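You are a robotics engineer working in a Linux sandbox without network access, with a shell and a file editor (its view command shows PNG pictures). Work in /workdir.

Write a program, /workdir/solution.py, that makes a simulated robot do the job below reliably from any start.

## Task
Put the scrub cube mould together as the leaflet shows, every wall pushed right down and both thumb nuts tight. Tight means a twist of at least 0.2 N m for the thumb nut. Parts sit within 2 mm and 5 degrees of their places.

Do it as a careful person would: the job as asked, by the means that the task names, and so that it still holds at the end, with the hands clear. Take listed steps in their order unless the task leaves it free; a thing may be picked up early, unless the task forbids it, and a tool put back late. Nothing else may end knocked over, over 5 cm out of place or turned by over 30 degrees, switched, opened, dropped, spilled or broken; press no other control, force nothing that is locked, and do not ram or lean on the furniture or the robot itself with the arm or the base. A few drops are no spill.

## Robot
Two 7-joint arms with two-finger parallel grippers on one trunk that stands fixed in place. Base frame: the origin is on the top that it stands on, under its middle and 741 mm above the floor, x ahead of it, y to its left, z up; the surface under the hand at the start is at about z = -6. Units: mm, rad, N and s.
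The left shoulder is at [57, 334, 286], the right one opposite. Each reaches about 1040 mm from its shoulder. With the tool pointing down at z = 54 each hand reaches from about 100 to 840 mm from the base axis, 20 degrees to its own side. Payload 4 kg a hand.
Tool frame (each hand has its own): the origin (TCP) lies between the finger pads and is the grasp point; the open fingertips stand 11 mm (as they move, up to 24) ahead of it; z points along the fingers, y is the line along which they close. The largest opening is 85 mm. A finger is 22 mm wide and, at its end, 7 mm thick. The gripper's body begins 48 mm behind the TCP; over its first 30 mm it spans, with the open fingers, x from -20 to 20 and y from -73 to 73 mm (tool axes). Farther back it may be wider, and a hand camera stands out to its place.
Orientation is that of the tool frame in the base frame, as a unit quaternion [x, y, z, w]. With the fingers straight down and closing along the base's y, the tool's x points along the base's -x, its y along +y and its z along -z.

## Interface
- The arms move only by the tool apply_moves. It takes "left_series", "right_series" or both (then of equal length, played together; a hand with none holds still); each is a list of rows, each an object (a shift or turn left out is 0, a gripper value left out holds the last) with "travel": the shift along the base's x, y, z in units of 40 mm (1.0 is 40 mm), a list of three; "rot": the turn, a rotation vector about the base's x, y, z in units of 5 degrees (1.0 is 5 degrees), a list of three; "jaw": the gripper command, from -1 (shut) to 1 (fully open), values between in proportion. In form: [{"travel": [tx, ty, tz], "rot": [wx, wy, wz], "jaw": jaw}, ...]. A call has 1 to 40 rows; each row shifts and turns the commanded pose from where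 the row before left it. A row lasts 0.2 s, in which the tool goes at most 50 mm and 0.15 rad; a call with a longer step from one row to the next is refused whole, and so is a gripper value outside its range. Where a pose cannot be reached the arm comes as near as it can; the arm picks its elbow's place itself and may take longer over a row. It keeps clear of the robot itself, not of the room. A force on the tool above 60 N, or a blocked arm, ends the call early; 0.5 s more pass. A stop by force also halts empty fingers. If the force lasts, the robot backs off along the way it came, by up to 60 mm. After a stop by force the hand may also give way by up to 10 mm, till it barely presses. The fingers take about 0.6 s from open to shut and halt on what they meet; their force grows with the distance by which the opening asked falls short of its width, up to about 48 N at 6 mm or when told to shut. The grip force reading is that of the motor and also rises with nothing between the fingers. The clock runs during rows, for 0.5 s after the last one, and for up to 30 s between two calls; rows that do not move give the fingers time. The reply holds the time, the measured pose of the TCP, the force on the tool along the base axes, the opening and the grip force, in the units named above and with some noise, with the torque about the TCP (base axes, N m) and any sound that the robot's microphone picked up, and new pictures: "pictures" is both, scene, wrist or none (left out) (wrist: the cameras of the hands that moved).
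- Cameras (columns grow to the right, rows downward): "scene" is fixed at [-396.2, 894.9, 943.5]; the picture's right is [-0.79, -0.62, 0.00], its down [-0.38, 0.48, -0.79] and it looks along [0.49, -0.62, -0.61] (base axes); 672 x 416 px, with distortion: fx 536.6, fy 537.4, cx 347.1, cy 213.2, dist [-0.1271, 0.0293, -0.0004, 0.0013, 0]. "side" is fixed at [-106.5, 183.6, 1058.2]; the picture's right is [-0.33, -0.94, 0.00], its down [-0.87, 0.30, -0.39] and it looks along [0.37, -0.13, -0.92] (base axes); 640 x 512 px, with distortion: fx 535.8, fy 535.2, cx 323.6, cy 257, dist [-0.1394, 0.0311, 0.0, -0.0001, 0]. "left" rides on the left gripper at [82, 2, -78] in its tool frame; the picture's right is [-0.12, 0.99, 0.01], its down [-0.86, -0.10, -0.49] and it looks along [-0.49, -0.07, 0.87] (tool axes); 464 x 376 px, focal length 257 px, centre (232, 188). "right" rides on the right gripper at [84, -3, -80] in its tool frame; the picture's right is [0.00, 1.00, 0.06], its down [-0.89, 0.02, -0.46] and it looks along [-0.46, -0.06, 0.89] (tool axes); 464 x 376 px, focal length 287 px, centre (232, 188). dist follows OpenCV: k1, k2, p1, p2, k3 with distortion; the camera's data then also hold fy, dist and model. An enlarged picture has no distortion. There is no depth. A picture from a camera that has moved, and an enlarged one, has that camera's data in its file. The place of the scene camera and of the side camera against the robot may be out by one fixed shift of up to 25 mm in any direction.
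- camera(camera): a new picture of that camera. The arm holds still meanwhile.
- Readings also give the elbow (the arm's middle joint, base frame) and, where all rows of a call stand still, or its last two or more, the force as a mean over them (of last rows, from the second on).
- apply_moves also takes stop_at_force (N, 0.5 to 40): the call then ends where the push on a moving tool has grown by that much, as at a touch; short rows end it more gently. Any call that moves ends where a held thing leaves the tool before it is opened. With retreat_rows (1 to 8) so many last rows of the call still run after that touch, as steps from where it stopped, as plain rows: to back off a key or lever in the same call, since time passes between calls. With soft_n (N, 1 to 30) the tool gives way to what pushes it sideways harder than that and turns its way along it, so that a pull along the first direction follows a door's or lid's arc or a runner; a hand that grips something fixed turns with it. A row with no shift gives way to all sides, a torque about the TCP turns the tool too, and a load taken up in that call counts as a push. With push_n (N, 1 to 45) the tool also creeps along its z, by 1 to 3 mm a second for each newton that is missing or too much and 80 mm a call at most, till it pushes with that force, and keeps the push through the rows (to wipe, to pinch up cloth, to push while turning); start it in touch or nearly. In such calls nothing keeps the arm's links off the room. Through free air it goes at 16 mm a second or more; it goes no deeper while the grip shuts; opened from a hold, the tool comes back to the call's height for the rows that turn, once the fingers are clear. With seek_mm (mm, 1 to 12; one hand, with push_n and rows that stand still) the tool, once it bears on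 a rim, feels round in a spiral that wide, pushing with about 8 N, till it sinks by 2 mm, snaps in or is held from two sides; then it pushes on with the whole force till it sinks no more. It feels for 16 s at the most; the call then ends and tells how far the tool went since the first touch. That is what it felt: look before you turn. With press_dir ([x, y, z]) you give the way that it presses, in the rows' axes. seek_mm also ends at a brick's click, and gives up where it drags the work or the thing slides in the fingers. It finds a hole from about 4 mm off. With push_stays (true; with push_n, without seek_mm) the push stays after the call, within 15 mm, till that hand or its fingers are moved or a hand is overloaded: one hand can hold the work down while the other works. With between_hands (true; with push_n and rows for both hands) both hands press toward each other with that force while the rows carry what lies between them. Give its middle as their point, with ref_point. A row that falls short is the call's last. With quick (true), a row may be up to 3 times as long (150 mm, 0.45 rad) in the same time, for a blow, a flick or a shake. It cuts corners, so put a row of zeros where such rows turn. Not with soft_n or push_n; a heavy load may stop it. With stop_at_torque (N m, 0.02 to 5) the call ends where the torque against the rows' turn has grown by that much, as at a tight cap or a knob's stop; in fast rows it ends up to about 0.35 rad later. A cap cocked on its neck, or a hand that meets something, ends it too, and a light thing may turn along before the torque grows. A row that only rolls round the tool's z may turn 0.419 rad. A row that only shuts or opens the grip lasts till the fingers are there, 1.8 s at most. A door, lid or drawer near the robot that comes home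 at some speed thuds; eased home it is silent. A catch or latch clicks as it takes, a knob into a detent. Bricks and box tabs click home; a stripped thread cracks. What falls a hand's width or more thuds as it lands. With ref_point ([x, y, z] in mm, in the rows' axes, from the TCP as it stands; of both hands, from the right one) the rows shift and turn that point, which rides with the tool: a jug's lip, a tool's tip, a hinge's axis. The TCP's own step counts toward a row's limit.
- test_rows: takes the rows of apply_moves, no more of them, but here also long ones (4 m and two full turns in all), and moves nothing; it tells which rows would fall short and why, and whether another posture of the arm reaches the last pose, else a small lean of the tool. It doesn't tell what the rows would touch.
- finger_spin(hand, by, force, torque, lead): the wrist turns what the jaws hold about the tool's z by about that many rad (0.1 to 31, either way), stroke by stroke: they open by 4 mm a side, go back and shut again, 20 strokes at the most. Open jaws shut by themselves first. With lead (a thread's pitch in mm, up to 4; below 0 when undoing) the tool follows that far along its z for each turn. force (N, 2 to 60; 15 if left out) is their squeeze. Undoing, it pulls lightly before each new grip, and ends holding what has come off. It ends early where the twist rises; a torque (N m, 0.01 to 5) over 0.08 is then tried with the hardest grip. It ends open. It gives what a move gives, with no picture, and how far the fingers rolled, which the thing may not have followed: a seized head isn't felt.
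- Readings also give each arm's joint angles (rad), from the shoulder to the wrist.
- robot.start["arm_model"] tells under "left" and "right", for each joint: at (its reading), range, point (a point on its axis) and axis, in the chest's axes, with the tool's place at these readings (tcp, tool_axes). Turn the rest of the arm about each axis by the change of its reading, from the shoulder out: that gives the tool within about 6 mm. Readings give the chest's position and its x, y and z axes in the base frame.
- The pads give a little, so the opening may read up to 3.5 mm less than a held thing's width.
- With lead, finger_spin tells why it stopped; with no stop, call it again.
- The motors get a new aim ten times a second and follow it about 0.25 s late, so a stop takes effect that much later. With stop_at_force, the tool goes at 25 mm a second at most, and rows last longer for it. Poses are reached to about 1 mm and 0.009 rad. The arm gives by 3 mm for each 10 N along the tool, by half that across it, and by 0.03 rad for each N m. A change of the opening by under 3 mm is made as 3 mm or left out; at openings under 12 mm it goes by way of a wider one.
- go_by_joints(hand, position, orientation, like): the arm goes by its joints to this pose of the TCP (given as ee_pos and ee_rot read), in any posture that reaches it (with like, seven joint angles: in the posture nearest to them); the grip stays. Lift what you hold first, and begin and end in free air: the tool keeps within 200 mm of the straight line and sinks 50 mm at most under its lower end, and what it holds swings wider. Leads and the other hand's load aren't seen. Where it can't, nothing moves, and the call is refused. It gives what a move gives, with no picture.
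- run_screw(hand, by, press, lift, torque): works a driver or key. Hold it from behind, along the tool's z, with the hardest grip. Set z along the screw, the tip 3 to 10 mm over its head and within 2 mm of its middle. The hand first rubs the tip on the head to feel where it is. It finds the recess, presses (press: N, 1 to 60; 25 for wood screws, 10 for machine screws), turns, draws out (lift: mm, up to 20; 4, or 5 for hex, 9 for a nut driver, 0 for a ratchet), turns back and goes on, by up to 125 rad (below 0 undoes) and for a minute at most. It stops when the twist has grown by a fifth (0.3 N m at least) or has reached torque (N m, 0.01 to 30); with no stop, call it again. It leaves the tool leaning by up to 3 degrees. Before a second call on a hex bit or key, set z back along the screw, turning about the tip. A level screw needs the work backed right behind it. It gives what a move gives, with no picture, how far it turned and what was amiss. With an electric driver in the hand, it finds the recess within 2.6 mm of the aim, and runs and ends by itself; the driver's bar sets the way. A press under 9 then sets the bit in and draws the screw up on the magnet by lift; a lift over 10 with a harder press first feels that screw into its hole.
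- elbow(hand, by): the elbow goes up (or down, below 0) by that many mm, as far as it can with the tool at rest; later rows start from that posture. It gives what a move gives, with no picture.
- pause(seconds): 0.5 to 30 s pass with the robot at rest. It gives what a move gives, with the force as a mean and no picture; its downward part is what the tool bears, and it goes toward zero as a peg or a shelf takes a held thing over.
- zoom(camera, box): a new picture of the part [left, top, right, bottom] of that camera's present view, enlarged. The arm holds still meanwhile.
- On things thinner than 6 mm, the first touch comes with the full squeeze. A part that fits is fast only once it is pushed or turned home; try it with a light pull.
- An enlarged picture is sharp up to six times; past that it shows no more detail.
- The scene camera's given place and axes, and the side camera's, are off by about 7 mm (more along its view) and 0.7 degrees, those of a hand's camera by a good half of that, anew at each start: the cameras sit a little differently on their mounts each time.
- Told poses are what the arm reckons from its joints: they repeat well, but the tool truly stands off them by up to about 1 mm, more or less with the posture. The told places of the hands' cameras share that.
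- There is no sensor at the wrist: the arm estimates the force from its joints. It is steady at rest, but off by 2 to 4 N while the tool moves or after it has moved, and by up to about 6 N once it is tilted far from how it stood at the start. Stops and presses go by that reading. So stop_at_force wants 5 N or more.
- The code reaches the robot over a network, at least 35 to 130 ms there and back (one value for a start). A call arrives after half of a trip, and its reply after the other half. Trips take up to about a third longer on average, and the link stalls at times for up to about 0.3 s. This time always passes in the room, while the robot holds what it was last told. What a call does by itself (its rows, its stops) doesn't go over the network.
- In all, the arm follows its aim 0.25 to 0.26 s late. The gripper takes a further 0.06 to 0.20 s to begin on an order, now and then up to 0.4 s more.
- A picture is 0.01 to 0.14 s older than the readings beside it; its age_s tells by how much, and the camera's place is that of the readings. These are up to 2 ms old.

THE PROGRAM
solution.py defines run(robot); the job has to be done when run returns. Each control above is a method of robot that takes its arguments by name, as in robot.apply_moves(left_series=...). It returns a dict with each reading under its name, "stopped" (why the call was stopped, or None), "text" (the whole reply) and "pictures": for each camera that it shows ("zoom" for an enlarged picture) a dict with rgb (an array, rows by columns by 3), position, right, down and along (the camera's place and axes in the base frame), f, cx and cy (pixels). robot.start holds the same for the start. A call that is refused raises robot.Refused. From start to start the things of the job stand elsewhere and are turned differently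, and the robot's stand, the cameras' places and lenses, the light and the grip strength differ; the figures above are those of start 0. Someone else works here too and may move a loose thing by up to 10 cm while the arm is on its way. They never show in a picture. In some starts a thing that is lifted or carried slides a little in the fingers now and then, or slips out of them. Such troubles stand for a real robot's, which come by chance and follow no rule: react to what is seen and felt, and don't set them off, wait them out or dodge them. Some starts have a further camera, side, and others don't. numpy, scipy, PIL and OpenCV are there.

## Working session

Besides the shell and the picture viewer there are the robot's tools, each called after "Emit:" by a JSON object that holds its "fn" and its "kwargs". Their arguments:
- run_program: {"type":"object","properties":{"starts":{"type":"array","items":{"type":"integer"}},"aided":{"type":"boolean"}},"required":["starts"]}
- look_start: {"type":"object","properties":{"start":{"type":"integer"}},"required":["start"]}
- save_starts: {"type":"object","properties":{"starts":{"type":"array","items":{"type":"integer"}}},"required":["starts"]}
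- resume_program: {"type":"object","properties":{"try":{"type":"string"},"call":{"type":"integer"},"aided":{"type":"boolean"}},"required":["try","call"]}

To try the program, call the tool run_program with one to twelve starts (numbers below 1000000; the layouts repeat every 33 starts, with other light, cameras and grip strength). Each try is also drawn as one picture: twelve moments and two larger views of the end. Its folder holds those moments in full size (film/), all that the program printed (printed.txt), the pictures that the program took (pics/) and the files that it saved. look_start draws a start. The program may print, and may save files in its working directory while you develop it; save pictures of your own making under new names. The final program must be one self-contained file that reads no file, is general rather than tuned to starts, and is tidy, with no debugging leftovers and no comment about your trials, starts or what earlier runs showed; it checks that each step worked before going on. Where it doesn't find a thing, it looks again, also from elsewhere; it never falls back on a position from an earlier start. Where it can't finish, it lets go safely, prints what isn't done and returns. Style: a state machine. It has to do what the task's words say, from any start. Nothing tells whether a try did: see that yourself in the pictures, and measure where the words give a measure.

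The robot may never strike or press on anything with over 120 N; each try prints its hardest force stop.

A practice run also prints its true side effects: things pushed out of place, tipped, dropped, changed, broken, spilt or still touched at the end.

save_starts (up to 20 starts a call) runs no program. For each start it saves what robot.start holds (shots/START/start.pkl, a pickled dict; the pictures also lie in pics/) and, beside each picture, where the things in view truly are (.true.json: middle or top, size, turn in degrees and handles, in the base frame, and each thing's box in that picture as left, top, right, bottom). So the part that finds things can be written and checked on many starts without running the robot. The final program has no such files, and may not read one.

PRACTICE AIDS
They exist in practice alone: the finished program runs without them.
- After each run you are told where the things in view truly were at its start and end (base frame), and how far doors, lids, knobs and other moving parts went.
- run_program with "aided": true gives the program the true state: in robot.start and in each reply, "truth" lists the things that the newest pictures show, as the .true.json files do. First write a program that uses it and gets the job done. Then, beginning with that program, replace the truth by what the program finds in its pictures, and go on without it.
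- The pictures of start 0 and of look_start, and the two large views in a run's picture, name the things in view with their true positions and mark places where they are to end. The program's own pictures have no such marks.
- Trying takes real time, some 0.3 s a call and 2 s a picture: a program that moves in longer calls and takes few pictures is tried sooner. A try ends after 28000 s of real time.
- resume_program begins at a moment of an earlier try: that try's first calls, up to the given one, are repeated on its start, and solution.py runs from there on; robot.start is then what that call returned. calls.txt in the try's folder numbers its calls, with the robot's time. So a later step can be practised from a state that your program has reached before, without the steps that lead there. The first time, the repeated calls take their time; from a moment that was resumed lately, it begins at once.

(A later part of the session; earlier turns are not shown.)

```bash
cd /workdir && cat src/i_job.py
```

```text
from h_plan import *  # DEV


# ----------------------------------------------------------- state machine

# Where each hand takes its overview from: x, y, yaw and lean.
STATIONS = {"left": [(270, 20, 0, -25), (240, -10, 100, 10), (295, 190, 100, 10), (240, 390, 100, 10)],
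            "right": [(240, -440, -100, 10), (295, -240, -100, 10), (330, -240, -10, -20), (240, -40, -100, 10)]}
# The views of the base that calibrate a camera: yaw from the way to the shoulder, lean and distance.
CALIBRATION_VIEWS = [(70, -5, 200), (35, -20, 230), (0, 25, 210), (-35, 10, 330), (-70, -5, 200)]
STILL = {"travel": [0, 0, 0]}
HELD = (0.4, 0.5, 0.4), (0.5, 0.3, 0.5)     # doubt of a held part's place along the tool's axes, in mm and degrees
SLID = (4, 0.6, 6), (0.6, 6, 0.6)           # the same where it may have slid between the pads
TIGHT, TIGHTEST = 0.2, 0.5                  # N m: the twist that is asked for, and the most that a nut is given
PITCH = 1.0
BEARING = 3.0       # mm by which the hand bears down on a nut while it turns it
PATIENCE = 8        # how often one step may take the same detour

State = Enum("State", "START SURVEY CALIBRATE FIND INSPECT PICK HAND_OVER CARRY WATCH ALIGN INSERT "
                      "REGRIP SCREW TIGHTEN CHECK RECOVER FINISH GIVE_UP DONE")
DETOURS = (State.RECOVER, State.WATCH, State.HAND_OVER)


class Job:
    """Each state is a method of its name, which returns the next state or raises Trouble."""

    def __init__(self, robot):
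        self.link = Link(robot)
        self.arms = [Arm(self.link, name) for name in HANDS]
        self.scene = Scene()
        self.planner = Planner(self.arms, self.scene)
        self.seats = list(SEATS)            # those still empty; the first is being filled
        self.calibrated = False
        self.overview, self.visited = [], []    # the survey's pictures, and the places in them already inspected
        self.lead = None                    # a place that needs a close look
        self.grasp = None                   # the last grasp that was tried
        self.way_round = 0                  # which of the seat's frames the held part goes to
        self.on_stud = False                # whether a nut that is not tight yet has been set on its stud
        self.square, self.stroke = None, 0  # the tool frame in the middle of a stroke on a nut, and the stroke's angle
        self.visits = Counter()             # how often each state has been entered in this step

    def run(self, state=State.START):
        while state is not State.DONE:
            checkpoint(self, state)  # DBG
            self.visits[state] += 1
            if state in DETOURS and self.visits[state] > PATIENCE:
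                state = State.GIVE_UP
            try:
                state = getattr(self, state.name.lower())()
            except Trouble as trouble:
                print(f"{state.name.lower()}: {trouble}")
                note("TROUBLE", trouble)  # DBG
                state = State.DONE if state is State.GIVE_UP else State.RECOVER

    @property
    def troubles(self):
        return self.visits[State.RECOVER]

    @property
    def arm(self):
        return self.grasp.arm

    @property
    def part(self):
        return self.grasp.part

    @property
    def seat(self):
        return self.seats[0]

    @property
    def height(self):
        """How high the part stands over its seat."""
        return self.part.frame[2, 3] - self.seat.frames(self.scene.mould)[0, 2, 3]

    def missing(self):
        """The shapes of which fewer parts are known than are needed."""
        needed = [seat.shape for seat in self.seats]
        return [shape for shape in PARTS if len(self.scene.loose_like(shape)) < needed.count(shape)]

    # ---- finding

    def start(self):
        for arm in self.arms:
            arm.glide(tool_down((min(arm.tool[0, 3], 300), arm.tool[1, 3], 250)), step=45)
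        return State.SURVEY

    def survey(self):
        """Pictures of the whole table, from other places each time that something has gone wrong."""
        self.overview, self.visited = [], []
        for arm in self.arms:
            self.planner.park(self.planner.other(arm))
            arm.set_jaws(WIDE_OPEN)
            views = []
            for station in STATIONS[arm.name]:
                tries = station + CHANCE.normal(0, (15, 25, 12, 5), (30, 4)) * np.linspace(self.troubles > 0, 2, 30)[:, None]
                q, good = arm.postures([tool_down((x, y, 270), yaw, lean) for x, y, yaw, lean in tries])
                good &= clearance(arm.body(q), self.planner.obstacles(arm), 20).min(1) >= 20
                if good.any():
                    self.planner.travel(arm, q[good][0])
                    views.append(arm.look())
            if views and not self.calibrated:
                arm.camera.balance_white(views)
            self.overview += views
        self.scene.find_leaflet(self.overview)
        if not self.calibrated:
            return State.CALIBRATE
        self.scene.refind(self.scene.mould, self.overview)
        return State.FIND

    def calibrate(self):
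        """Measures the bare base, and on it each hand's camera."""
        scene = self.scene
        base = scene.mould = scene.find_flat(make_base(), self.overview, (0.95, 1.05))
        sizes, views = [], []
        for arm in self.arms[::-1]:
            self.planner.park(self.planner.other(arm))
            to_shoulder = heading(arm.kinematics.shoulder - base.middle())
            for yaw, lean, distance in CALIBRATION_VIEWS:
                q, angles, _ = arm.vantages(base.frame[:3, 3], distance, self.planner.obstacles(arm, floor=CLUTTER))
                if len(q):
                    off = np.abs((angles - (to_shoulder - yaw * arm.side, lean, 0) + 180) % 360 - 180)
                    self.planner.travel(arm, q[(off @ (1, 3, 2)).argmin()])
                    views.append(arm.look(base.points()))
            own = [view for view in views if view.camera is arm.camera]
            if len(own) < 3 or not scene.calibrate(own):
                raise Trouble("the base has not been found")
            sizes.append(base.size)
            note("cal", arm.name, base.size * 1000, base.frame[:3, 3], arm.camera.correction[:3, 3])  # DBG
        scene.size = base.size = np.mean(sizes)
        for arm in self.arms:
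            own = [view for view in views if view.camera is arm.camera]
            fit(base, own, Belief(base, 2, (0.1, 0.1, 1)), (2, 1), size_doubt=1e-5)
        scene.table = base.frame[2, 3] - BASE_HEIGHT * scene.size
        scene.boards = [scene.find_flat(shape, self.overview, [scene.size]) for shape in BOARDS]
        note("leaflet", scene.leaflet.frame[:3, 3], "boards", *[b.middle() for b in scene.boards], "table", scene.table)  # DBG
        self.calibrated = True
        return State.FIND

    def find(self):
        """Decides where to look next, until the parts are known."""
        if self.lead is None and self.overview and self.missing() and len(self.visited) < 6:
            for guess in self.scene.candidates(self.missing()[0], self.overview, 40):
                if all(norm(guess.middle() - place) > 40 for place in self.visited):
                    self.lead = guess.middle()
                    break
        if self.lead is not None:
            return State.INSPECT
        if self.scene.loose_like(self.seat.shape):
            return State.PICK
        if self.overview:
            self.overview = []
            raise Trouble(f"no {self.seat.shape.kind} has been found")
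        return State.SURVEY

    def inspect(self):
        place_, self.lead = self.lead, None
        self.visited.append(place_)
        note("inspect", place_)  # DBG
        views = self.planner.views_of(self.arms[int(place_[1] < 0)], place_[None], 260, 120, 3)
        self.scene.update(views, self.missing())
        return State.FIND

    # ---- fetching

    def withdraw(self, arm):
        """Takes a hand up out of the work: straight up with a load, else open and back along the fingers."""
        tool = arm.tool
        lowest = corners_of(arm.body(arm.joints))[..., 2].min()
        if lowest < self.scene.table + CARRY_HEIGHT - 3:
            if arm.load:
                arm.glide(moved(tool, 20 * Z), step=6)
            elif self.grasp and arm.opening < self.grasp.opening - 3:
                arm.set_jaws(self.grasp.opening)
            goal = moved(tool, (self.scene.table + CARRY_HEIGHT - lowest) * Z) if arm.load else self.planner.standoff(tool)
            arm.glide(goal)

    def take(self, grasp, mm=1.5, degrees=1.5):
        """Goes to a part whose place is known so well, has a last look at it and closes the fingers on it."""
        arm, part = grasp.arm, grasp.part
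        arm.set_jaws(WIDE_OPEN)
        self.planner.go(arm, self.planner.standoff(part.frame @ grasp.grip))
        other = self.planner.other(arm)
        blockers = [boxes_of(self.scene.things(), but=part), hand_at(other.tool, other.opening)]
        before = part.frame  # DBG
        support = fit(part, [arm.look(part.corners(5))], Belief(part, mm, degrees), (2 + mm, 3, 2, 1), blockers)
        note("last look", support.share, support.tried, part.frame[:3, 3] - before[:3, 3], gap(part.frame, before)[1])  # DBG
        if support.share < 0.6:
            raise Trouble(f"the {part.shape.kind} is not where it was")
        arm.set_jaws(grasp.opening)
        arm.glide(part.frame @ grasp.grip @ shift(0, 0, -35))
        if arm.feel(part.frame @ grasp.grip, force=12) and gap(arm.tool, part.frame @ grasp.grip)[0] > 3:
            raise Trouble(f"the fingers have met something on their way to the {part.shape.kind}")
        arm.set_jaws(0)
        if abs(arm.opening - grasp.width) > 2.5:
            arm.set_jaws(grasp.opening)
            raise Trouble(f"the fingers have not closed on the {part.shape.kind}")
        arm.load, arm.hold = part, inv(grasp.grip)

    def pick(self):
        self.overview = []
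        self.grasp = self.planner.choose_grasp(self.seat, 0.3 * self.troubles)
        part = self.grasp.part if self.grasp else self.scene.loose_like(self.seat.shape)[0]
        self.lead = part.middle()
        self.scene.loose.remove(part)
        if not self.grasp:
            raise Trouble(f"no grip reaches the {part.shape.kind}")
        note("grasp", part.shape.kind, self.arm.name, self.grasp.cost, part.middle(), "grip", self.grasp.grip[:3, 3], self.grasp.grip[:3, 2], self.grasp.opening)  # DBG
        self.planner.park(self.planner.other(self.arm))
        self.take(self.grasp)
        self.lead = None
        self.withdraw(self.arm)
        return State.CARRY

    def hand_over(self):
        """Passes the part to the other hand, in a grip that suits its seat."""
        held = self.grasp
        grasp, frame = self.planner.choose_handover(held, self.seat, 0.3 * self.troubles)
        note("handover", grasp.cost, grasp.grip[:3, 3], grasp.grip[:3, 2], grasp.opening, frame[:3, 3], (frame @ grasp.grip)[:3, 2])  # DBG
        self.planner.park(grasp.arm)
        self.planner.go(held.arm, frame @ inv(held.arm.hold))
        held.part.frame = held.arm.tool @ held.arm.hold
        self.take(grasp, 4, 4)
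        self.grasp, held.arm.load = grasp, None
        held.arm.set_jaws(held.opening)
        held.arm.glide(held.arm.tool @ shift(0, 0, -STANDOFF), step=12)
        return State.CARRY

    # ---- fitting

    def over_seat(self, height):
        """The tool frame that has the held part so high over its seat."""
        return moved(self.seat.frames(self.scene.mould)[self.way_round], height * Z) @ inv(self.arm.hold)

    def carry(self):
        arm, planner = self.arm, self.planner
        costs = planner.seat_costs(arm, self.seat, inv(arm.hold)[None], self.grasp.opening)[0]
        if not np.isfinite(costs).any():
            return State.HAND_OVER
        frames = self.seat.frames(self.scene.mould)
        self.way_round = (costs + 0.2 * arm.effort(arm.postures(frames @ inv(arm.hold))[0])).argmin()
        high = self.over_seat(self.scene.table + CARRY_HEIGHT - frames[0, 2, 3] + 5)
        planner.park(planner.other(arm))
        planner.go(arm, high)
        return State.WATCH if self.visits[State.INSERT] > self.visits[State.WATCH] else State.ALIGN

    def watch(self):
        """Sees with the free hand where the mould stands and how the part lies in the fingers."""
        arm, part, mould = self.arm, self.part, self.scene.mould
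        self.withdraw(arm)
        part.frame, before, hand = arm.tool @ arm.hold, mould.middle(), hand_at(arm.tool, arm.opening)
        views = self.planner.views_of(self.planner.other(arm), part.corners(), 320, 220, 2)
        self.scene.refind(mould, views, [hand, part.boxes()])
        support = fit(part, views, Belief(part, *SLID, arm.tool), (10, 6, 3, 1.5, 1), [hand])
        between_arms = mould.middle() - before
        g = inv(arm.tool) @ part.frame @ inv(arm.hold)  # DBG
        note("watch", support.share, support.tried, "slid", g[:3, 3].round(1), deg(turn_of(g[:3, :3])).round(1), between_arms)  # DBG
        if support.share > 0.6:
            arm.hold = inv(arm.tool) @ moved(part.frame, -between_arms * (norm(between_arms) < 3))
        return State.CARRY

    def align(self):
        """Brings the part to just over its seat, fitting it and the mould in one picture until they are in line."""
        scene, arm, part = self.scene, self.arm, self.part
        for _ in range(4):
            part.frame = arm.tool @ arm.hold
            view = arm.look(np.concatenate([part.corners(8), self.seat.part_in(scene.mould).corners(30)]))
            if scene.follow(scene.mould, [view], [part.boxes()]).share < 0.45:
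                return State.WATCH
            loose = Thing(part.shape, part.frame, part.size)
            support = fit(loose, [view], Belief(part, *SLID, arm.tool), (9, 6, 3, 1.5, 1))
            fit(part, [view], Belief(part, *HELD, arm.tool), (2, 1))
            apart = norm(view.project(loose.points()) - view.project(part.points()), axis=1) * view.grain(part.points())
            e, g = inv(self.seat.frames(scene.mould)[self.way_round]) @ part.frame, inv(arm.tool) @ loose.frame @ inv(arm.hold)  # DBG
            note("align", support.share, apart[view.sees(part.points())].max(initial=0), "off", e[:3, 3].round(1), deg(turn_of(e[:3, :3])).round(1), "slid", g[:3, 3].round(1), deg(turn_of(g[:3, :3])).round(1), "mould", scene.mould.frame[:3, 3].round(1))  # DBG
            if support.share < 0.5 and not self.visits[State.WATCH]:
                return State.WATCH
            if apart[view.sees(part.points())].max(initial=0) > 2.5 + self.visits[State.WATCH] and support.share >= 0.5:
                arm.hold = inv(arm.tool) @ loose.frame
                return State.WATCH
            arm.hold = inv(arm.tool) @ part.frame
            goal = self.over_seat(self.seat.entry * part.size + 4)
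            distance, angle = gap(arm.tool, goal)
            if distance < 1.5 and angle < 0.8:
                break
            arm.glide(goal, step=15)
        return State.INSERT

    def press(self, force, **options):
        """Pushes the held part down. Returns how high over its seat it has stayed."""
        self.arm.play([STILL] * 8, push_n=force, press_dir=[0, 0, -1], **options)
        self.part.frame = self.arm.tool @ self.arm.hold
        note("pushed", self.arm.tool[:3, 3] - self.over_seat(0)[:3, 3], options)  # DBG
        return self.height

    def insert(self):
        """Lowers the part into its seat, feeling for the way in where it catches, and pushes it right down."""
        arm, entry = self.arm, self.seat.entry * self.part.size
        arm.feel(self.over_seat(entry + 1), self.over_seat(-1), force=10, step=2)
        self.part.frame = arm.tool @ arm.hold
        note("touch", arm.tool[:3, 3] - self.over_seat(0)[:3, 3])  # DBG
        if arm.opening < self.grasp.width / 2:
            raise Trouble(f"the {self.part.shape.kind} has slipped out of the fingers")
        if self.part.shape is NUT:
            if self.height > entry - 3 and self.press(8, seek_mm=4) > entry - 3:
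                raise Trouble("the nut has not gone onto its stud")
            self.on_stud = True
            return State.REGRIP
        if self.height > 3 and self.press(15, seek_mm=5) > 10 or self.press(min(28 + 8 * self.troubles, 45)) > 2:
            raise Trouble(f"the {self.part.shape.kind} has not gone right down")
        return State.CHECK

    def regrip(self):
        """Leaves the nut on its stud and takes it again from straight above."""
        if self.release_and_look()[0] > STUD_TOP - RIM:
            self.on_stud, self.lead = False, self.part.middle()
            raise Trouble("the nut has not stayed on its stud")
        self.part.frame = self.seat.part_in(self.scene.mould, self.height).frame
        self.grasp, self.stroke = self.planner.choose_spin(self.part, self.seat)
        self.planner.park(self.planner.other(self.arm))
        self.take(self.grasp, 1.5, 0.05)
        return State.SCREW

    def twist(self, stroke, rate, torque):
        """Takes the nut anew and turns it at `rate` degrees a row, bearing down so that the mould does not turn along.

        Returns how far the wrist has gone, and whether a twist of `torque` has stopped it.
        """
        arm, start = self.arm, self.square @ spin(Z, -stroke / 2)
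        arm.set_jaws(self.grasp.width + 8)
        arm.glide(start)
        arm.set_jaws(0)
        if abs(arm.opening - self.grasp.width) > 2.5:
            raise Trouble("the fingers have not closed on the nut")
        down, up = ({"travel": [0, 0, way * BEARING / 80]} for way in (-1, 1))
        rows = [down] * 2 + [{"rot": [0, 0, -rate / 5]}] * round(stroke / rate) + [up] * 2
        stopped = arm.play(rows, stop_at_torque=torque)
        if stopped or torque != TIGHTEST:  # DBG
            note("twist", torque, bool(stopped), round(gap(start, arm.tool)[1]), (arm.tool - self.square)[:3, 3].round(1))  # DBG
        return gap(start, arm.tool)[1], "torque" in (stopped or "")

    def screw(self):
        """Runs the nut down its thread, feeling for the end of it over the last turns."""
        self.arm.load, self.square = None, self.seat.frames(self.scene.mould)[0] @ self.grasp.grip
        free, stops = 360 * (self.height - 1.5) / PITCH, 0
        note("stroke", self.stroke, self.height)  # DBG
        for _ in range(int(360 * (self.height / PITCH + 4) / self.stroke)):
            angle, stopped = self.twist(self.stroke, 6, TIGHTEST if free > 0 else TIGHT)
            free, stops = free - angle, stopped * (stops + 1)
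            if stops == 2:
                break
        return State.TIGHTEN

    def tighten(self):
        """Twists the nut as tight as the fingers can without dragging the mould round, then measures the twist."""
        arm, mould = self.arm, self.scene.mould
        for _ in range(7):
            self.twist(20, 1.5, TIGHTEST)
            before = mould.frame
            if self.scene.follow(mould, [arm.look()], []).share < 0.4 and self.troubles == 0 or gap(before, mould.frame)[1] > 2:
                note("DRAGGED", gap(before, mould.frame))  # DBG
                break
        if not any(self.twist(10, 1, 1.5 * TIGHT)[1] for _ in range(4)):
            raise Trouble("the nut is not tight yet")
        return State.CHECK

    def release_and_look(self):
        """Lets go. Returns how far the part is seen to be from its seat (mm and degrees)."""
        part, mould, height = self.part, self.scene.mould, max(self.height, 0)
        self.arm.load = None
        self.withdraw(self.arm)
        part.frame = self.seat.part_in(mould, height).frame
        views = self.planner.views_of(self.arm, part.corners(), 240, 100, 2)
        self.scene.refind(mould, views, [part.boxes()])
        part.frame = self.seat.part_in(mould, height).frame
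        share = fit(part, views, Belief(part, 3, 3), (5, 3, 2, 1), [mould.boxes()]).share
        note("check", part.shape.kind, share, (inv(self.seat.frames(mould)[0]) @ part.frame)[:3, 3].round(1), part.offset_from(self.seat.frames(mould)[0])[1], "mould", mould.frame[:3, 3].round(1), heading(mould.frame[:3, 0]))  # DBG
        return part.offset_from(self.seat.frames(mould)[0]) if share > 0.5 else (np.inf, np.inf)

    def check(self):
        """Sees that the part sits right down by itself. A wall may lean in its groove until others cross it."""
        distance, angle = self.release_and_look()
        if distance > 3 or angle > 8 or self.height > 1.2:
            self.lead = None if self.on_stud else self.part.middle()
            raise Trouble(f"the {self.part.shape.kind} does not sit in its place")
        self.scene.fill(self.seats.pop(0))
        self.on_stud = False
        self.visits.clear()
        return State.FIND if self.seats else State.FINISH

    # ---- endings

    def recover(self):
        """Gets the hands clear, and goes on from what they still hold."""
        self.link.call("pause", seconds=1.0)
        for arm in self.arms:
            if self.on_stud:
                arm.load = None
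            elif arm.load and arm.opening < self.grasp.width / 2:
                arm.load, self.lead = None, np.r_[arm.tool[:2, 3], self.scene.table + 25]
            self.withdraw(arm)
        if not self.calibrated:
            return State.SURVEY
        if self.on_stud:
            return State.REGRIP
        if self.grasp and self.arm.load:
            return State.CARRY
        return State.FIND if self.seats else State.FINISH

    def finish(self):
        for arm in (self.planner.other(self.arm), self.arm):
            self.planner.park(arm)
        print("The mould is put together and both nuts are tight.")
        return State.DONE

    def give_up(self):
        """Says what is left, and sets down on free table what a hand still holds."""
        print("Not done:", ", ".join(seat.shape.kind for seat in self.seats) or "parking the hands")
        for arm in self.arms:
            if arm.load:
                self.planner.park(self.planner.other(arm))
                down = self.planner.free_place(arm)
                self.planner.go(arm, moved(down, CARRY_HEIGHT * Z))
                arm.feel(moved(down, -5 * Z), force=8)
                arm.load = None
            self.withdraw(arm)
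        return State.DONE


def run(robot):
    if RESUME:  # DBG
        return resume(robot)  # DBG
    Job(robot).run()
```

Emit:
{"fn": "run_program", "kwargs": {"starts": [0,9,12,2]}}

```text
start 0: the program ran to its end; ended at 717 s after 343 calls; force stops 0; side effects: none; picture: runs/017_start0/film.png
truly, at the start (base frame, mm): mould base middle [208.0, 40.0, 28.0], turned -108.0 degrees; side wall middle [368.0, 427.0, 23.0], turned 87.0 degrees; long divider middle [314.0, 427.0, 23.0], turned 85.0 degrees; side wall middle [410.0, 425.0, 23.0], turned 87.0 degrees; cross divider middle [230.0, -133.0, 27.0], turned 168.0 degrees; cross divider middle [223.0, -176.0, 27.0], turned 167.0 degrees; cross divider middle [220.0, -201.0, 27.0], turned 173.0 degrees; end wall middle [213.0, -258.0, 20.0], turned 173.0 degrees; end wall middle [231.0, -381.0, 1.0], turned 127.0 degrees; thumb nut middle [280.0, 458.0, 9.0], turned 165.0 degrees; thumb nut middle [264.0, 304.0, 1.0], turned 81.0 degrees; mould leaflet middle [536.0, -22.0, 126.0], turned -90.0 degrees; wall board middle [340.0, 428.0, 2.0], turned -93.0 degrees; divider board middle [218.0, -220.0, 12.0], turned -97.0 degrees; lilac sampler box left lid wing middle [515.0, 300.0, 660.0], turned to 0.0 degrees (shut 90.0, open 0.0); lilac sampler box left back ear middle [498.0, 220.0, 660.0], turned to 0.0 degrees (shut 90.0, open 0.0)
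truly, at the end (base frame, mm): mould base middle [208.0, 39.0, 28.0], turned -108.0 degrees; side wall middle [241.0, 29.0, 27.0], turned 72.0 degrees; long divider middle [208.0, 39.0, 27.0], turned 72.0 degrees; side wall middle [175.0, 50.0, 27.0], turned 73.0 degrees; cross divider middle [208.0, 39.0, 38.0], turned 162.0 degrees; cross divider middle [199.0, 10.0, 38.0], turned 163.0 degrees; cross divider middle [217.0, 68.0, 38.0], turned 162.0 degrees; end wall middle [185.0, -36.0, 31.0], turned 163.0 degrees; end wall middle [330.0, 210.0, 12.0], turned 172.0 degrees; thumb nut middle [280.0, 458.0, 9.0], turned 165.0 degrees; thumb nut middle [264.0, 304.0, 1.0], turned 81.0 degrees; wall board middle [340.0, 428.0, 2.0], turned -93.0 degrees; mould leaflet middle [536.0, -22.0, 126.0], turned -90.0 degrees; divider board middle [218.0, -220.0, 12.0], turned -97.0 degrees
truly, parts that move: lilac sampler box left lid wing turns from 90 (shut) to 0 (open) degrees: 0 at the start, 0 to 0 on the way, 0 at the end; lilac sampler box left back ear turns from 90 (shut) to 0 (open) degrees: 0 at the start, 0 to 0 on the way, 0 at the end; lilac sampler box left side turns from 90 (shut) to 0 (open) degrees: 0 at the start, 0 to 0 on the way, 0 at the end
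hand_over: the left arm finds no free way
hand_over: the left arm finds no free way
hand_over: the left arm finds no free way
hand_over: the left arm finds no free way
hand_over: the left arm finds no free way
hand_over: the right arm finds no free way
hand_over: the left arm finds no free way
Not done: end wall, thumb nut, thumb nut

start 9: the program ran to its end; ended at 1373 s after 609 calls; force stops 0; side effects: none; picture: runs/017_start9/film.png
truly, at the start (base frame, mm): mould base middle [218.0, -14.0, 28.0], turned -80.0 degrees; side wall middle [299.0, 327.0, 23.0], turned 94.0 degrees; long divider middle [240.0, 344.0, 23.0], turned 95.0 degrees; side wall middle [343.0, 331.0, 23.0], turned 94.0 degrees; cross divider middle [284.0, -198.0, 27.0], turned -176.0 degrees; cross divider middle [283.0, -273.0, 27.0], turned -175.0 degrees; cross divider middle [286.0, -304.0, 27.0], turned -174.0 degrees; end wall middle [293.0, -365.0, 19.0], turned -174.0 degrees; end wall middle [373.0, -444.0, 1.0], turned -155.0 degrees; thumb nut middle [163.0, 350.0, 2.0], turned -99.0 degrees; thumb nut middle [185.0, 205.0, -1.0], turned -144.0 degrees; mould leaflet middle [611.0, -57.0, 124.0], turned -93.0 degrees; divider board middle [288.0, -323.0, 11.0], turned -84.0 degrees; wall board middle [269.0, 325.0, 0.0], turned -86.0 degrees
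truly, at the end (base frame, mm): mould base middle [218.0, -16.0, 28.0], turned -81.0 degrees; side wall middle [181.0, -22.0, 27.0], turned -81.0 degrees; long divider middle [218.0, -16.0, 27.0], turned 99.0 degrees; side wall middle [254.0, -10.0, 27.0], turned 99.0 degrees; cross divider middle [217.0, -16.0, 39.0], turned -171.0 degrees; cross divider middle [222.0, -48.0, 39.0], turned -171.0 degrees; cross divider middle [213.0, 16.0, 39.0], turned -171.0 degrees; end wall middle [231.0, -99.0, 31.0], turned -171.0 degrees; end wall middle [205.0, 68.0, 31.0], turned 9.0 degrees; thumb nut middle [334.0, 125.0, -1.0], turned 16.0 degrees; thumb nut middle [232.0, -108.0, 59.0], turned 101.0 degrees; wall board middle [269.0, 325.0, 0.0], turned -85.0 degrees; mould leaflet middle [611.0, -57.0, 124.0], turned -93.0 degrees; divider board middle [288.0, -323.0, 11.0], turned -84.0 degrees; washcloth middle [282.0, 558.0, 10.0], its own corners [[179.0, 556.0, -6.0], [276.0, 501.0, -6.0], [442.0, 609.0, -6.0], [226.0, 653.0, -3.0]], 38% lying open
pick: the left arm was stopped: stopped in row 3 (left hand): the held thing left the tool; the commanded pose is now the measured one
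pick: no grip reaches the thumb nut
hand_over: the thumb nut is not where it was
hand_over: the left arm finds no free way
hand_over: the thumb nut is not where it was
hand_over: the thumb nut is not where it was
hand_over: the left arm finds no free way
hand_over: the right arm finds no free way
hand_over: the left arm finds no free way
Not done: thumb nut

start 12: the program ran to its end; ended at 1289 s after 642 calls; force stops 0; side effects: none; picture: runs/017_start12/film.png
truly, at the start (base frame, mm): mould base middle [209.0, -35.0, 30.0], turned -82.0 degrees; side wall middle [313.0, 235.0, 25.0], turned 82.0 degrees; long divider middle [284.0, 235.0, 25.0], turned 76.0 degrees; side wall middle [356.0, 228.0, 25.0], turned 82.0 degrees; cross divider middle [241.0, -316.0, 29.0], turned 172.0 degrees; cross divider middle [234.0, -359.0, 29.0], turned 172.0 degrees; cross divider middle [228.0, -402.0, 29.0], turned 172.0 degrees; end wall middle [220.0, -461.0, 21.0], turned 172.0 degrees; end wall middle [140.0, -571.0, 0.0], turned 168.0 degrees; thumb nut middle [211.0, 267.0, 10.0], turned 82.0 degrees; thumb nut middle [231.0, 229.0, 10.0], turned -53.0 degrees; mould leaflet middle [568.0, -163.0, 127.0], turned -95.0 degrees; divider board middle [226.0, -421.0, 14.0], turned -98.0 degrees; wall board middle [285.0, 239.0, 3.0], turned -98.0 degrees
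truly, at the end (base frame, mm): mould base middle [207.0, -33.0, 30.0], turned -82.0 degrees; side wall middle [172.0, -38.0, 29.0], turned 98.0 degrees; long divider middle [207.0, -33.0, 29.0], turned 98.0 degrees; side wall middle [243.0, -29.0, 29.0], turned 98.0 degrees; cross divider middle [207.0, -33.0, 40.0], turned -172.0 degrees; cross divider middle [203.0, -2.0, 40.0], turned -172.0 degrees; cross divider middle [212.0, -65.0, 40.0], turned -172.0 degrees; end wall middle [219.0, -114.0, 33.0], turned -172.0 degrees; end wall middle [197.0, 48.0, 33.0], turned 8.0 degrees; thumb nut middle [195.0, 56.0, 60.0], turned -165.0 degrees; thumb nut middle [220.0, -123.0, 60.0], turned 46.0 degrees; washcloth middle [312.0, 456.0, 13.0], its own corners [[211.0, 466.0, -3.0], [300.0, 400.0, -3.0], [478.0, 486.0, -3.0], [269.0, 557.0, 0.0]], 38% lying open; divider board middle [226.0, -421.0, 14.0], turned -98.0 degrees; wall board middle [285.0, 239.0, 3.0], turned -98.0 degrees
The mould is put together and both nuts are tight.

start 2: the program ran to its end; ended at 448 s after 190 calls; force stops 0; side effects: none; picture: runs/017_start2/film.png
truly, at the start (base frame, mm): mould base middle [225.0, 126.0, 30.0], turned 24.0 degrees; side wall middle [289.0, 495.0, 25.0], turned 104.0 degrees; long divider middle [248.0, 485.0, 25.0], turned 104.0 degrees; side wall middle [329.0, 505.0, 25.0], turned 104.0 degrees; cross divider middle [214.0, -94.0, 29.0], turned -174.0 degrees; cross divider middle [220.0, -116.0, 29.0], turned -173.0 degrees; cross divider middle [222.0, -177.0, 29.0], turned -174.0 degrees; end wall middle [165.0, -258.0, 8.0], turned 168.0 degrees; end wall middle [259.0, -322.0, 4.0], turned -6.0 degrees; thumb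 nut middle [132.0, 450.0, 3.0], turned -8.0 degrees; thumb nut middle [167.0, 344.0, 3.0], turned 43.0 degrees; mould leaflet middle [542.0, 26.0, 128.0], turned -92.0 degrees; washcloth middle [262.0, 678.0, 14.0], its own corners [[160.0, 683.0, -2.0], [252.0, 621.0, -2.0], [426.0, 716.0, -2.0], [214.0, 777.0, 1.0]], 38% lying open; wall board middle [262.0, 488.0, 4.0], turned -76.0 degrees; divider board middle [224.0, -196.0, 14.0], turned -84.0 degrees
truly, at the end (base frame, mm): mould base middle [225.0, 126.0, 30.0], turned 24.0 degrees; side wall middle [211.0, 157.0, 29.0], turned 24.0 degrees; long divider middle [305.0, 25.0, -3.0], turned 180.0 degrees; side wall middle [238.0, 95.0, 29.0], turned 24.0 degrees; cross divider middle [214.0, -94.0, 29.0], turned -174.0 degrees; cross divider middle [220.0, -116.0, 29.0], turned -173.0 degrees; cross divider middle [222.0, -177.0, 29.0], turned -174.0 degrees; end wall middle [165.0, -258.0, 8.0], turned 168.0 degrees; end wall middle [259.0, -322.0, 4.0], turned -6.0 degrees; thumb nut middle [132.0, 450.0, 3.0], turned -8.0 degrees; thumb nut middle [167.0, 344.0, 3.0], turned 43.0 degrees; mould leaflet middle [542.0, 26.0, 128.0], turned -92.0 degrees; divider board middle [224.0, -196.0, 14.0], turned -84.0 degrees
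hand_over: the left arm finds no free way
hand_over: the left arm finds no free way
hand_over: the left arm finds no free way
hand_over: the left arm finds no free way
hand_over: the left arm finds no free way
hand_over: the left arm finds no free way
hand_over: the left arm finds no free way
hand_over: the left arm finds no free way
Not done: long divider, cross divider, cross divider, cross divider, end wall, end wall, thumb nut, thumb nut
```

```bash
cd /workdir && cat src/f_arms.py src/g_scene.py
```

```text
from e_search import *  # DEV


# -------------------------------------------------------------------- arms

# The gripper's body, the hand camera, the wrist's own fittings and the wrist.
HAND_BOXES = [[(-53, -16, -120), (40, 16, -80)], [(40, -19, -126), (103, 19, -74)],
              [(38, -46, -164), (78, 46, -136)]] + rod(0, 0, 41, -330, -98)
WIDE_OPEN = 85.0


def hand_at(frames, opening):
    return place(frames, np.concatenate([finger_boxes(opening), HAND_BOXES]))


class Trouble(Exception):
    """A step has not worked."""


class NoWay(Trouble):
    """An arm finds no way through free air."""


class Link:
    """The robot's controls and its newest readings."""

    def __init__(self, robot):
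        self.robot, self.readings = robot, dict(robot.start)

    def call(self, control, **arguments):
        try:
            reply = getattr(self.robot, control)(**arguments)
        except self.robot.Refused as refusal:
            raise Trouble(f"{control} was refused: {refusal}") from None
        self.readings.update(reply)
        record(self, control, arguments, reply)  # DBG
        return reply


class Arm:
    """One arm with its gripper and camera."""

    def __init__(self, link, name):
        self.link, self.name, self.side = link, name, 1 if name == "left" else -1
        self.kinematics = Kinematics(link.readings["arm_model"][name], np.array(link.readings["chest position"]))
        self.camera = Camera(link.readings["pictures"][name], self.tool)
        self.load, self.hold = None, None   # the thing in the fingers, and its frame in the tool's

    def reading(self, name):
        return np.array(self.link.readings[f"{self.name}_{name}"], float)

    @property
    def tool(self):
        return pose(Rotation.from_quat(self.reading("ee_rot")).as_matrix(), self.reading("ee_pos"))

    @property
    def joints(self):
        return self.reading("joint angles")

    @property
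    def opening(self):
        return float(self.reading("gripper_width"))

    def links(self, q):
        """Boxes round the shoulder, the rest of the upper arm, and the forearm."""
        points, axes, _ = self.kinematics.chain(q)
        points[:, 2] = (points[:, 1] + points[:, 3]) / 2
        starts, ends = points[:, [1, 2, 3]], points[:, [2, 3, 5]]
        along, hinge = axes[:, [2, 2, 4]], axes[:, [3, 3, 3]]
        halves = norm(ends - starts, axis=2, keepdims=True) * Z / 2 + [(44, 56, 40), (44, 58, 42), (36, 48, 32)]
        return np.stack([np.cross(hinge, along), hinge, along, (starts + ends) / 2, halves], 2)

    def body(self, q, shoulder=False):
        """Boxes round the arm, the hand and its load."""
        frames = self.kinematics.frames(q)
        boxes = [self.links(q)[:, 0 if shoulder else 1:], hand_at(frames, self.opening)]
        if self.load:
            boxes.append(place(frames @ self.hold, self.load.shape.boxes * self.load.size))
        return np.concatenate(boxes, 1)

    def postures(self, frames):
        """A posture for each frame, and whether it keeps away from the joints' limits and a straight elbow."""
        frames = np.reshape(frames, (-1, 4, 4))
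        q, good = np.zeros((len(frames), 7)), np.zeros(len(frames), bool)
        low = self.kinematics.low + (0.1, 0.1, 0.1, 0.5, 0.1, 0.1, 0.2)
        high = self.kinematics.high - (0.1, 0.1, 0.1, 0.04, 0.1, 0.1, 0.2)
        for swivel in (0.0, -0.4 * self.side, 0.4 * self.side):
            rest = np.nonzero(~good)[0]
            if len(rest):
                q[rest], reached = self.kinematics.solve(frames[rest], swivel)
                good[rest] = reached & ((q[rest] > low) & (q[rest] < high)).all(1)
        return q, good

    def effort(self, q):
        """How far the joints have to go to the postures (rad)."""
        return np.abs(q - self.joints).max(-1)

    def passable(self, start, end, obstacles):
        """Whether the joints can go straight from one posture to the other."""
        path = np.linspace(start, end, int(np.abs(end - start).max() / 0.05) + 2)
        room = clearance(self.body(path), obstacles, 20)
        places = self.kinematics.frames(path)[:, :3, 3]
        stray = norm(places[:, None] - np.linspace(places[0], places[-1], 30), axis=2).min(1).max()
        sink = min(places[0, 2], places[-1, 2]) - places[:, 2].min()
        return (room > np.minimum(room[0], np.maximum(room[-1], 6)) - 4).all() and stray < 185 and sink < 40

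    def waypoints(self, goal, obstacles):
        """Free postures between here and the goal: some high and upright, the rest scattered."""
        line = np.linspace(self.joints, goal, 5)
        frames = self.kinematics.frames(line)
        tops = np.clip(np.linspace(frames[0, :3, 3], frames[-1, :3, 3], 5), (220, -700, 230), (290, 700, 230))
        upright = [tool_down(top, heading(frame[:3, 1]) - 90) for top, frame in zip(tops, frames)]
        scattered = np.linspace(self.joints, goal, 120) + CHANCE.normal(0, 0.4, (120, 7)) * CHANCE.random((120, 1))
        q = np.concatenate([self.kinematics.refine(upright, line, rounds=15)[0], scattered])
        free = (clearance(self.body(q), obstacles, 20).min(1) >= 20) & (self.kinematics.frames(q)[:, 2, 3] > 160)
        return q[free & (self.kinematics.slack(q) > 0.05)][:45]

    def travel(self, goal, obstacles):
        """Goes by the joints to a posture, along the shortest free chain of waypoints."""
        if self.passable(self.joints, goal, obstacles) and self._go_by_joints(goal):
            return
        nodes, here = np.concatenate([[goal, self.joints], self.waypoints(goal, obstacles)]), 1
        costs = 1 + np.abs(nodes[:, None] - nodes).max(2) + 0.5 * (np.arange(len(nodes)) > 6)
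        costs[0, 1] = np.inf
        while here:
            following = dijkstra(costs, indices=0, return_predecessors=True)[1]
            if following[here] < 0:
                raise NoWay(f"the {self.name} arm finds no free way")
            legs = [(here, following[here])]
            while legs[-1][1]:
                legs.append((legs[-1][1], following[legs[-1][1]]))
            barred = next((leg for leg in legs if not self.passable(*nodes[list(leg)], obstacles)), None)
            if barred is None and self._go_by_joints(nodes[following[here]]):
                here = following[here]
            else:
                costs[(barred or legs[0])[::-1]] = np.inf

    def _go_by_joints(self, q):
        """False where the robot refuses the way."""
        frame = self.kinematics.frames(q)[0]
        try:
            reply = self.link.call("go_by_joints", hand=self.name, position=frame[:3, 3].tolist(), like=q.tolist(),
                                   orientation=Rotation.from_matrix(frame[:3, :3]).as_quat().tolist())
        except Trouble:
            note("REFUSED", self.name, q)  # DBG
            return False
        if reply["stopped"]:
            raise Trouble(f"the {self.name} arm was stopped: {reply['stopped']}")
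        return True

    def play(self, rows, **options):
        """Runs rows and returns why they were stopped, if they were."""
        for first in range(0, len(rows), 40):
            reply = self.link.call("apply_moves", **{self.name + "_series": rows[first:first + 40]}, **options)
            if reply["stopped"]:
                return reply["stopped"]
        return None

    def _rows(self, goals, step):
        rows = []
        for start, goal in zip((self.tool,) + goals, goals):
            way, twist = goal[:3, 3] - start[:3, 3], deg(turn_of(goal[:3, :3] @ start[:3, :3].T))
            count = int(max(norm(way) / step, norm(twist) / 7)) + 1
            rows += [{"travel": (way / count / 40).tolist(), "rot": (twist / count / 5).tolist()}] * count
        return rows

    def glide(self, *goals, step=25.0):
        """Moves in straight lines through the goals."""
        stopped = self.play(self._rows(goals, step))
        if stopped:
            raise Trouble(f"the {self.name} arm was stopped: {stopped}")

    def feel(self, *goals, force, step=5.0):
        """Moves slowly through the goals. True if a touch has ended that."""
        return bool(self.play(self._rows(goals, step), stop_at_force=force))

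    def set_jaws(self, opening):
        if abs(opening - self.opening) > 1:
            self.play([{"jaw": float(np.clip(2 * opening / WIDE_OPEN - 1, -1, 1))}])

    def look(self, points=None):
        """A picture with the arm at rest, enlarged round the points if there are any."""
        self.link.call("pause", seconds=0.6)
        box = None if points is None else self.camera.window(self.tool, points)
        if box is None:
            return View(self.link.call("camera", camera=self.name)["pictures"][self.name], self.camera, self.opening)
        return View(self.link.call("zoom", camera=self.name, box=box)["pictures"]["zoom"], self.camera, self.opening)

    def vantages(self, target, distance, obstacles):
        """Free postures whose camera has the target in view: joints, (yaw, lean, aside), and line of sight."""
        angles = np.array([(yaw, lean, aside) for yaw in range(0, 360, 15)
                           for lean in (-35, -20, -5, 10, 25) for aside in (-20, 0, 20)])
        frames = np.array([tool_down(target, yaw, lean) for yaw, lean, _ in angles])
        cameras = frames @ self.camera.mount
        aims = unit(np.tan(rad(angles[:, 2:])) * X + (0, -0.22, 1))
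        sights = np.einsum("nij,nj->ni", cameras[:, :3, :3], aims)
        frames[:, :3, 3] += target - distance * sights - cameras[:, :3, 3]
        q, good = self.postures(frames)
        good[good] = clearance(self.body(q[good]), obstacles, 25).min(1) >= 25 if good.any() else []
        return q[good], angles[good], sights[good]
from f_arms import *  # DEV


# ------------------------------------------------------------------- scene

PARTS = (SIDE, LONG, CROSS, END, NUT)


class Scene:
    """What the pictures have shown of the work."""

    def __init__(self):
        self.table, self.size = -4.0, 1.0
        self.mould, self.leaflet, self.boards = None, None, []
        self.loose = []     # the parts that close pictures have shown
        self.filled = []    # the seats whose parts are in the mould

    def things(self):
        return [thing for thing in [self.mould, self.leaflet] + self.boards + self.loose if thing]

    def parts(self):
        return [self.mould] + self.loose

    def loose_like(self, shape):
        return [part for part in self.loose if part.shape is shape]

    def fill(self, seat):
        self.mould.shape.absorb(seat.shape, seat.local)
        self.filled.append(seat)

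    def find_leaflet(self, views):
        """Finds the leaflet by its coloured drawings and the bare paper under them."""
        frames = np.array([shift(*spot) for spot in grid((360, 640), (-500, 500), 8, self.table)])
        frames = np.concatenate([frames @ spin(Z, yaw) @ spin(X, LEAFLET_LEAN) for yaw in range(-120, -59, 2)])
        marks = np.concatenate([DRAWINGS + offset for offset in (-18 * X, 18 * X, -9 * Y, 9 * Y, -42 * Y)])
        points, scores = marks @ frames[:, :3, :3].transpose(0, 2, 1) + frames[:, None, :3, 3], 0
        for view in views:
            coloured = cv2.GaussianBlur(np.float32(view.glow[..., PURPLE:] > (10, 35)).max(2), (0, 0), 3)
            coloured[view.covered([])] = 0
            scores += coloured[view.cells(points)] @ np.repeat((1, 1, 1, 1, -4), len(DRAWINGS))
        self.leaflet = Thing(LEAFLET, frames[scores.argmax()], 1.0)

    def find_flat(self, shape, views, sizes):
        """The likeliest place of something that lies flat on the table."""
        maps, found = [EdgeMap(view, shape, [self.leaflet]) for view in views], {}
        for size in sizes:
            spots = grid((90, 470), (-560, 600), 20, self.table + np.ptp(shape.boxes[..., 2]) * size / 2)
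            spots = spots[np.any([view.sees(spots) for view in views], 0)]
            found.update(search(shape, size, maps, spots, attitudes_of(range(0, shape.period, 10)), True, 1))
        if not found:
            raise Trouble("the pictures do not show the work surface")
        return max(found, key=found.get)

    def follow(self, thing, views, blockers):
        """Fits something that lies flat on the table and may have slid a little."""
        height = self.table - thing.shape.boxes[..., 2].min() * thing.size
        thing.frame = before = shift(*thing.frame[:2, 3], height) @ spin(Z, heading(thing.frame[:3, 0]))
        support = fit(thing, views, Belief(thing, (5, 5, 0.5), (0.1, 0.1, 3)), (4, 2, 1), blockers)
        if support.share < 0.4:
            thing.frame = before
        return support

    def refind(self, thing, views, blockers=()):
        """Follows the mould or a board, and searches the pictures for it where that fails."""
        blockers = [boxes_of(self.loose), *blockers]
        share = self.follow(thing, views, blockers).share
        if share < 0.65:
            other = self.find_flat(thing.shape, views, [self.size])
            support = self.follow(other, views, blockers)
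            if support.hits > 300 and support.share > max(share, 0.45):
                thing.frame = other.frame

    def calibrate(self, views):
        """Finds the size of the bare base, the table's height and how a camera sits. False if they don't agree."""
        base, matches = self.mould, []
        spots = base.middle() + grid((-30, 31), (-30, 31), 15, 0)
        for view in views:
            seen, = search(base.shape, base.size, [EdgeMap(view, base.shape, [])], spots, base.frame[None, :3, :3], True, 1)
            fit(seen, [view], Belief(seen, 30, 2), (5, 3, 1.5))
            matches.append(Match(seen, view, 1))
            matches[-1].thing = base
        belief = Belief(base, 30, (0.3, 0.3, 10))
        solve(base, matches, belief, size_doubt=0.05)
        return fit(base, views, belief, (2, 1), size_doubt=0.05).share > 0.8

    def candidates(self, shape, views, count):
        """Places where the pictures may show a part that is not known yet, with their scores."""
        fitted = [seat.part_in(self.mould) for seat in self.filled if seat.shape.colour == shape.colour]
        maps = [EdgeMap(view, shape, [self.leaflet] + self.loose + fitted) for view in views]
        if shape is NUT:
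            spots = spots_in(maps, self.table + np.arange(10, 80, 9), 6)
            attitudes = attitudes_of(range(0, 360, 45), range(0, 181, 45))
        else:
            spots = spots_in(maps, self.table + np.array([10, 33, 60]), 12)
            attitudes = attitudes_of(range(0, shape.period, 15), range(0, 360, 30))
        return search(shape, self.size, maps, spots, attitudes, count=count)

    def support(self, part, views, reaches, others=()):
        blockers = boxes_of(self.things() + list(others), but=part)
        return fit(part, views, Belief(part, 4, 8), reaches, [blockers])

    def update(self, views, shapes):
        """Brings the loose parts into line with close pictures of one place."""
        for thing in [self.mould] + self.boards:
            self.refind(thing, views)
        doubtful = []
        for part in list(self.loose):
            if sum(view.sees(part.corners()).mean() > 0.7 for view in views) >= 2:
                if self.support(part, views, (3, 2, 1)).share < 0.85:
                    self.loose.remove(part)
                    doubtful.append(part)
        while self._take_in(views, doubtful + [part for shape in shapes for part in self.candidates(shape, views, 8)]):
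            doubtful = []

    def _take_in(self, views, candidates):
        """Adds those candidates that go together and that the pictures bear out. Returns them."""
        merits, chosen = {}, []
        for part in candidates:
            support = self.support(part, views, (3, 2, 1))
            merits[part] = support.hits - 0.55 * support.tried
        for part in sorted(merits, key=merits.get, reverse=True):
            if merits[part] > 0 and part.points()[:, 2].min() > self.table - 3 and not part.overlaps(self.parts() + chosen):
                chosen.append(part)
        supports = [self.support(part, views, (2, 1), chosen) for part in chosen]
        note("take in", *[f"{p.shape.kind[:5]} {p.middle().round()} up {p.frame[2, 2]:.2f} {s.share:.2f}/{s.tried};" for p, s in zip(chosen, supports)])  # DBG
        sure = [part for part, support in zip(chosen, supports)
                if support.share > 0.75 and support.witnesses >= 2]
        self.loose += sure
        return sure
```

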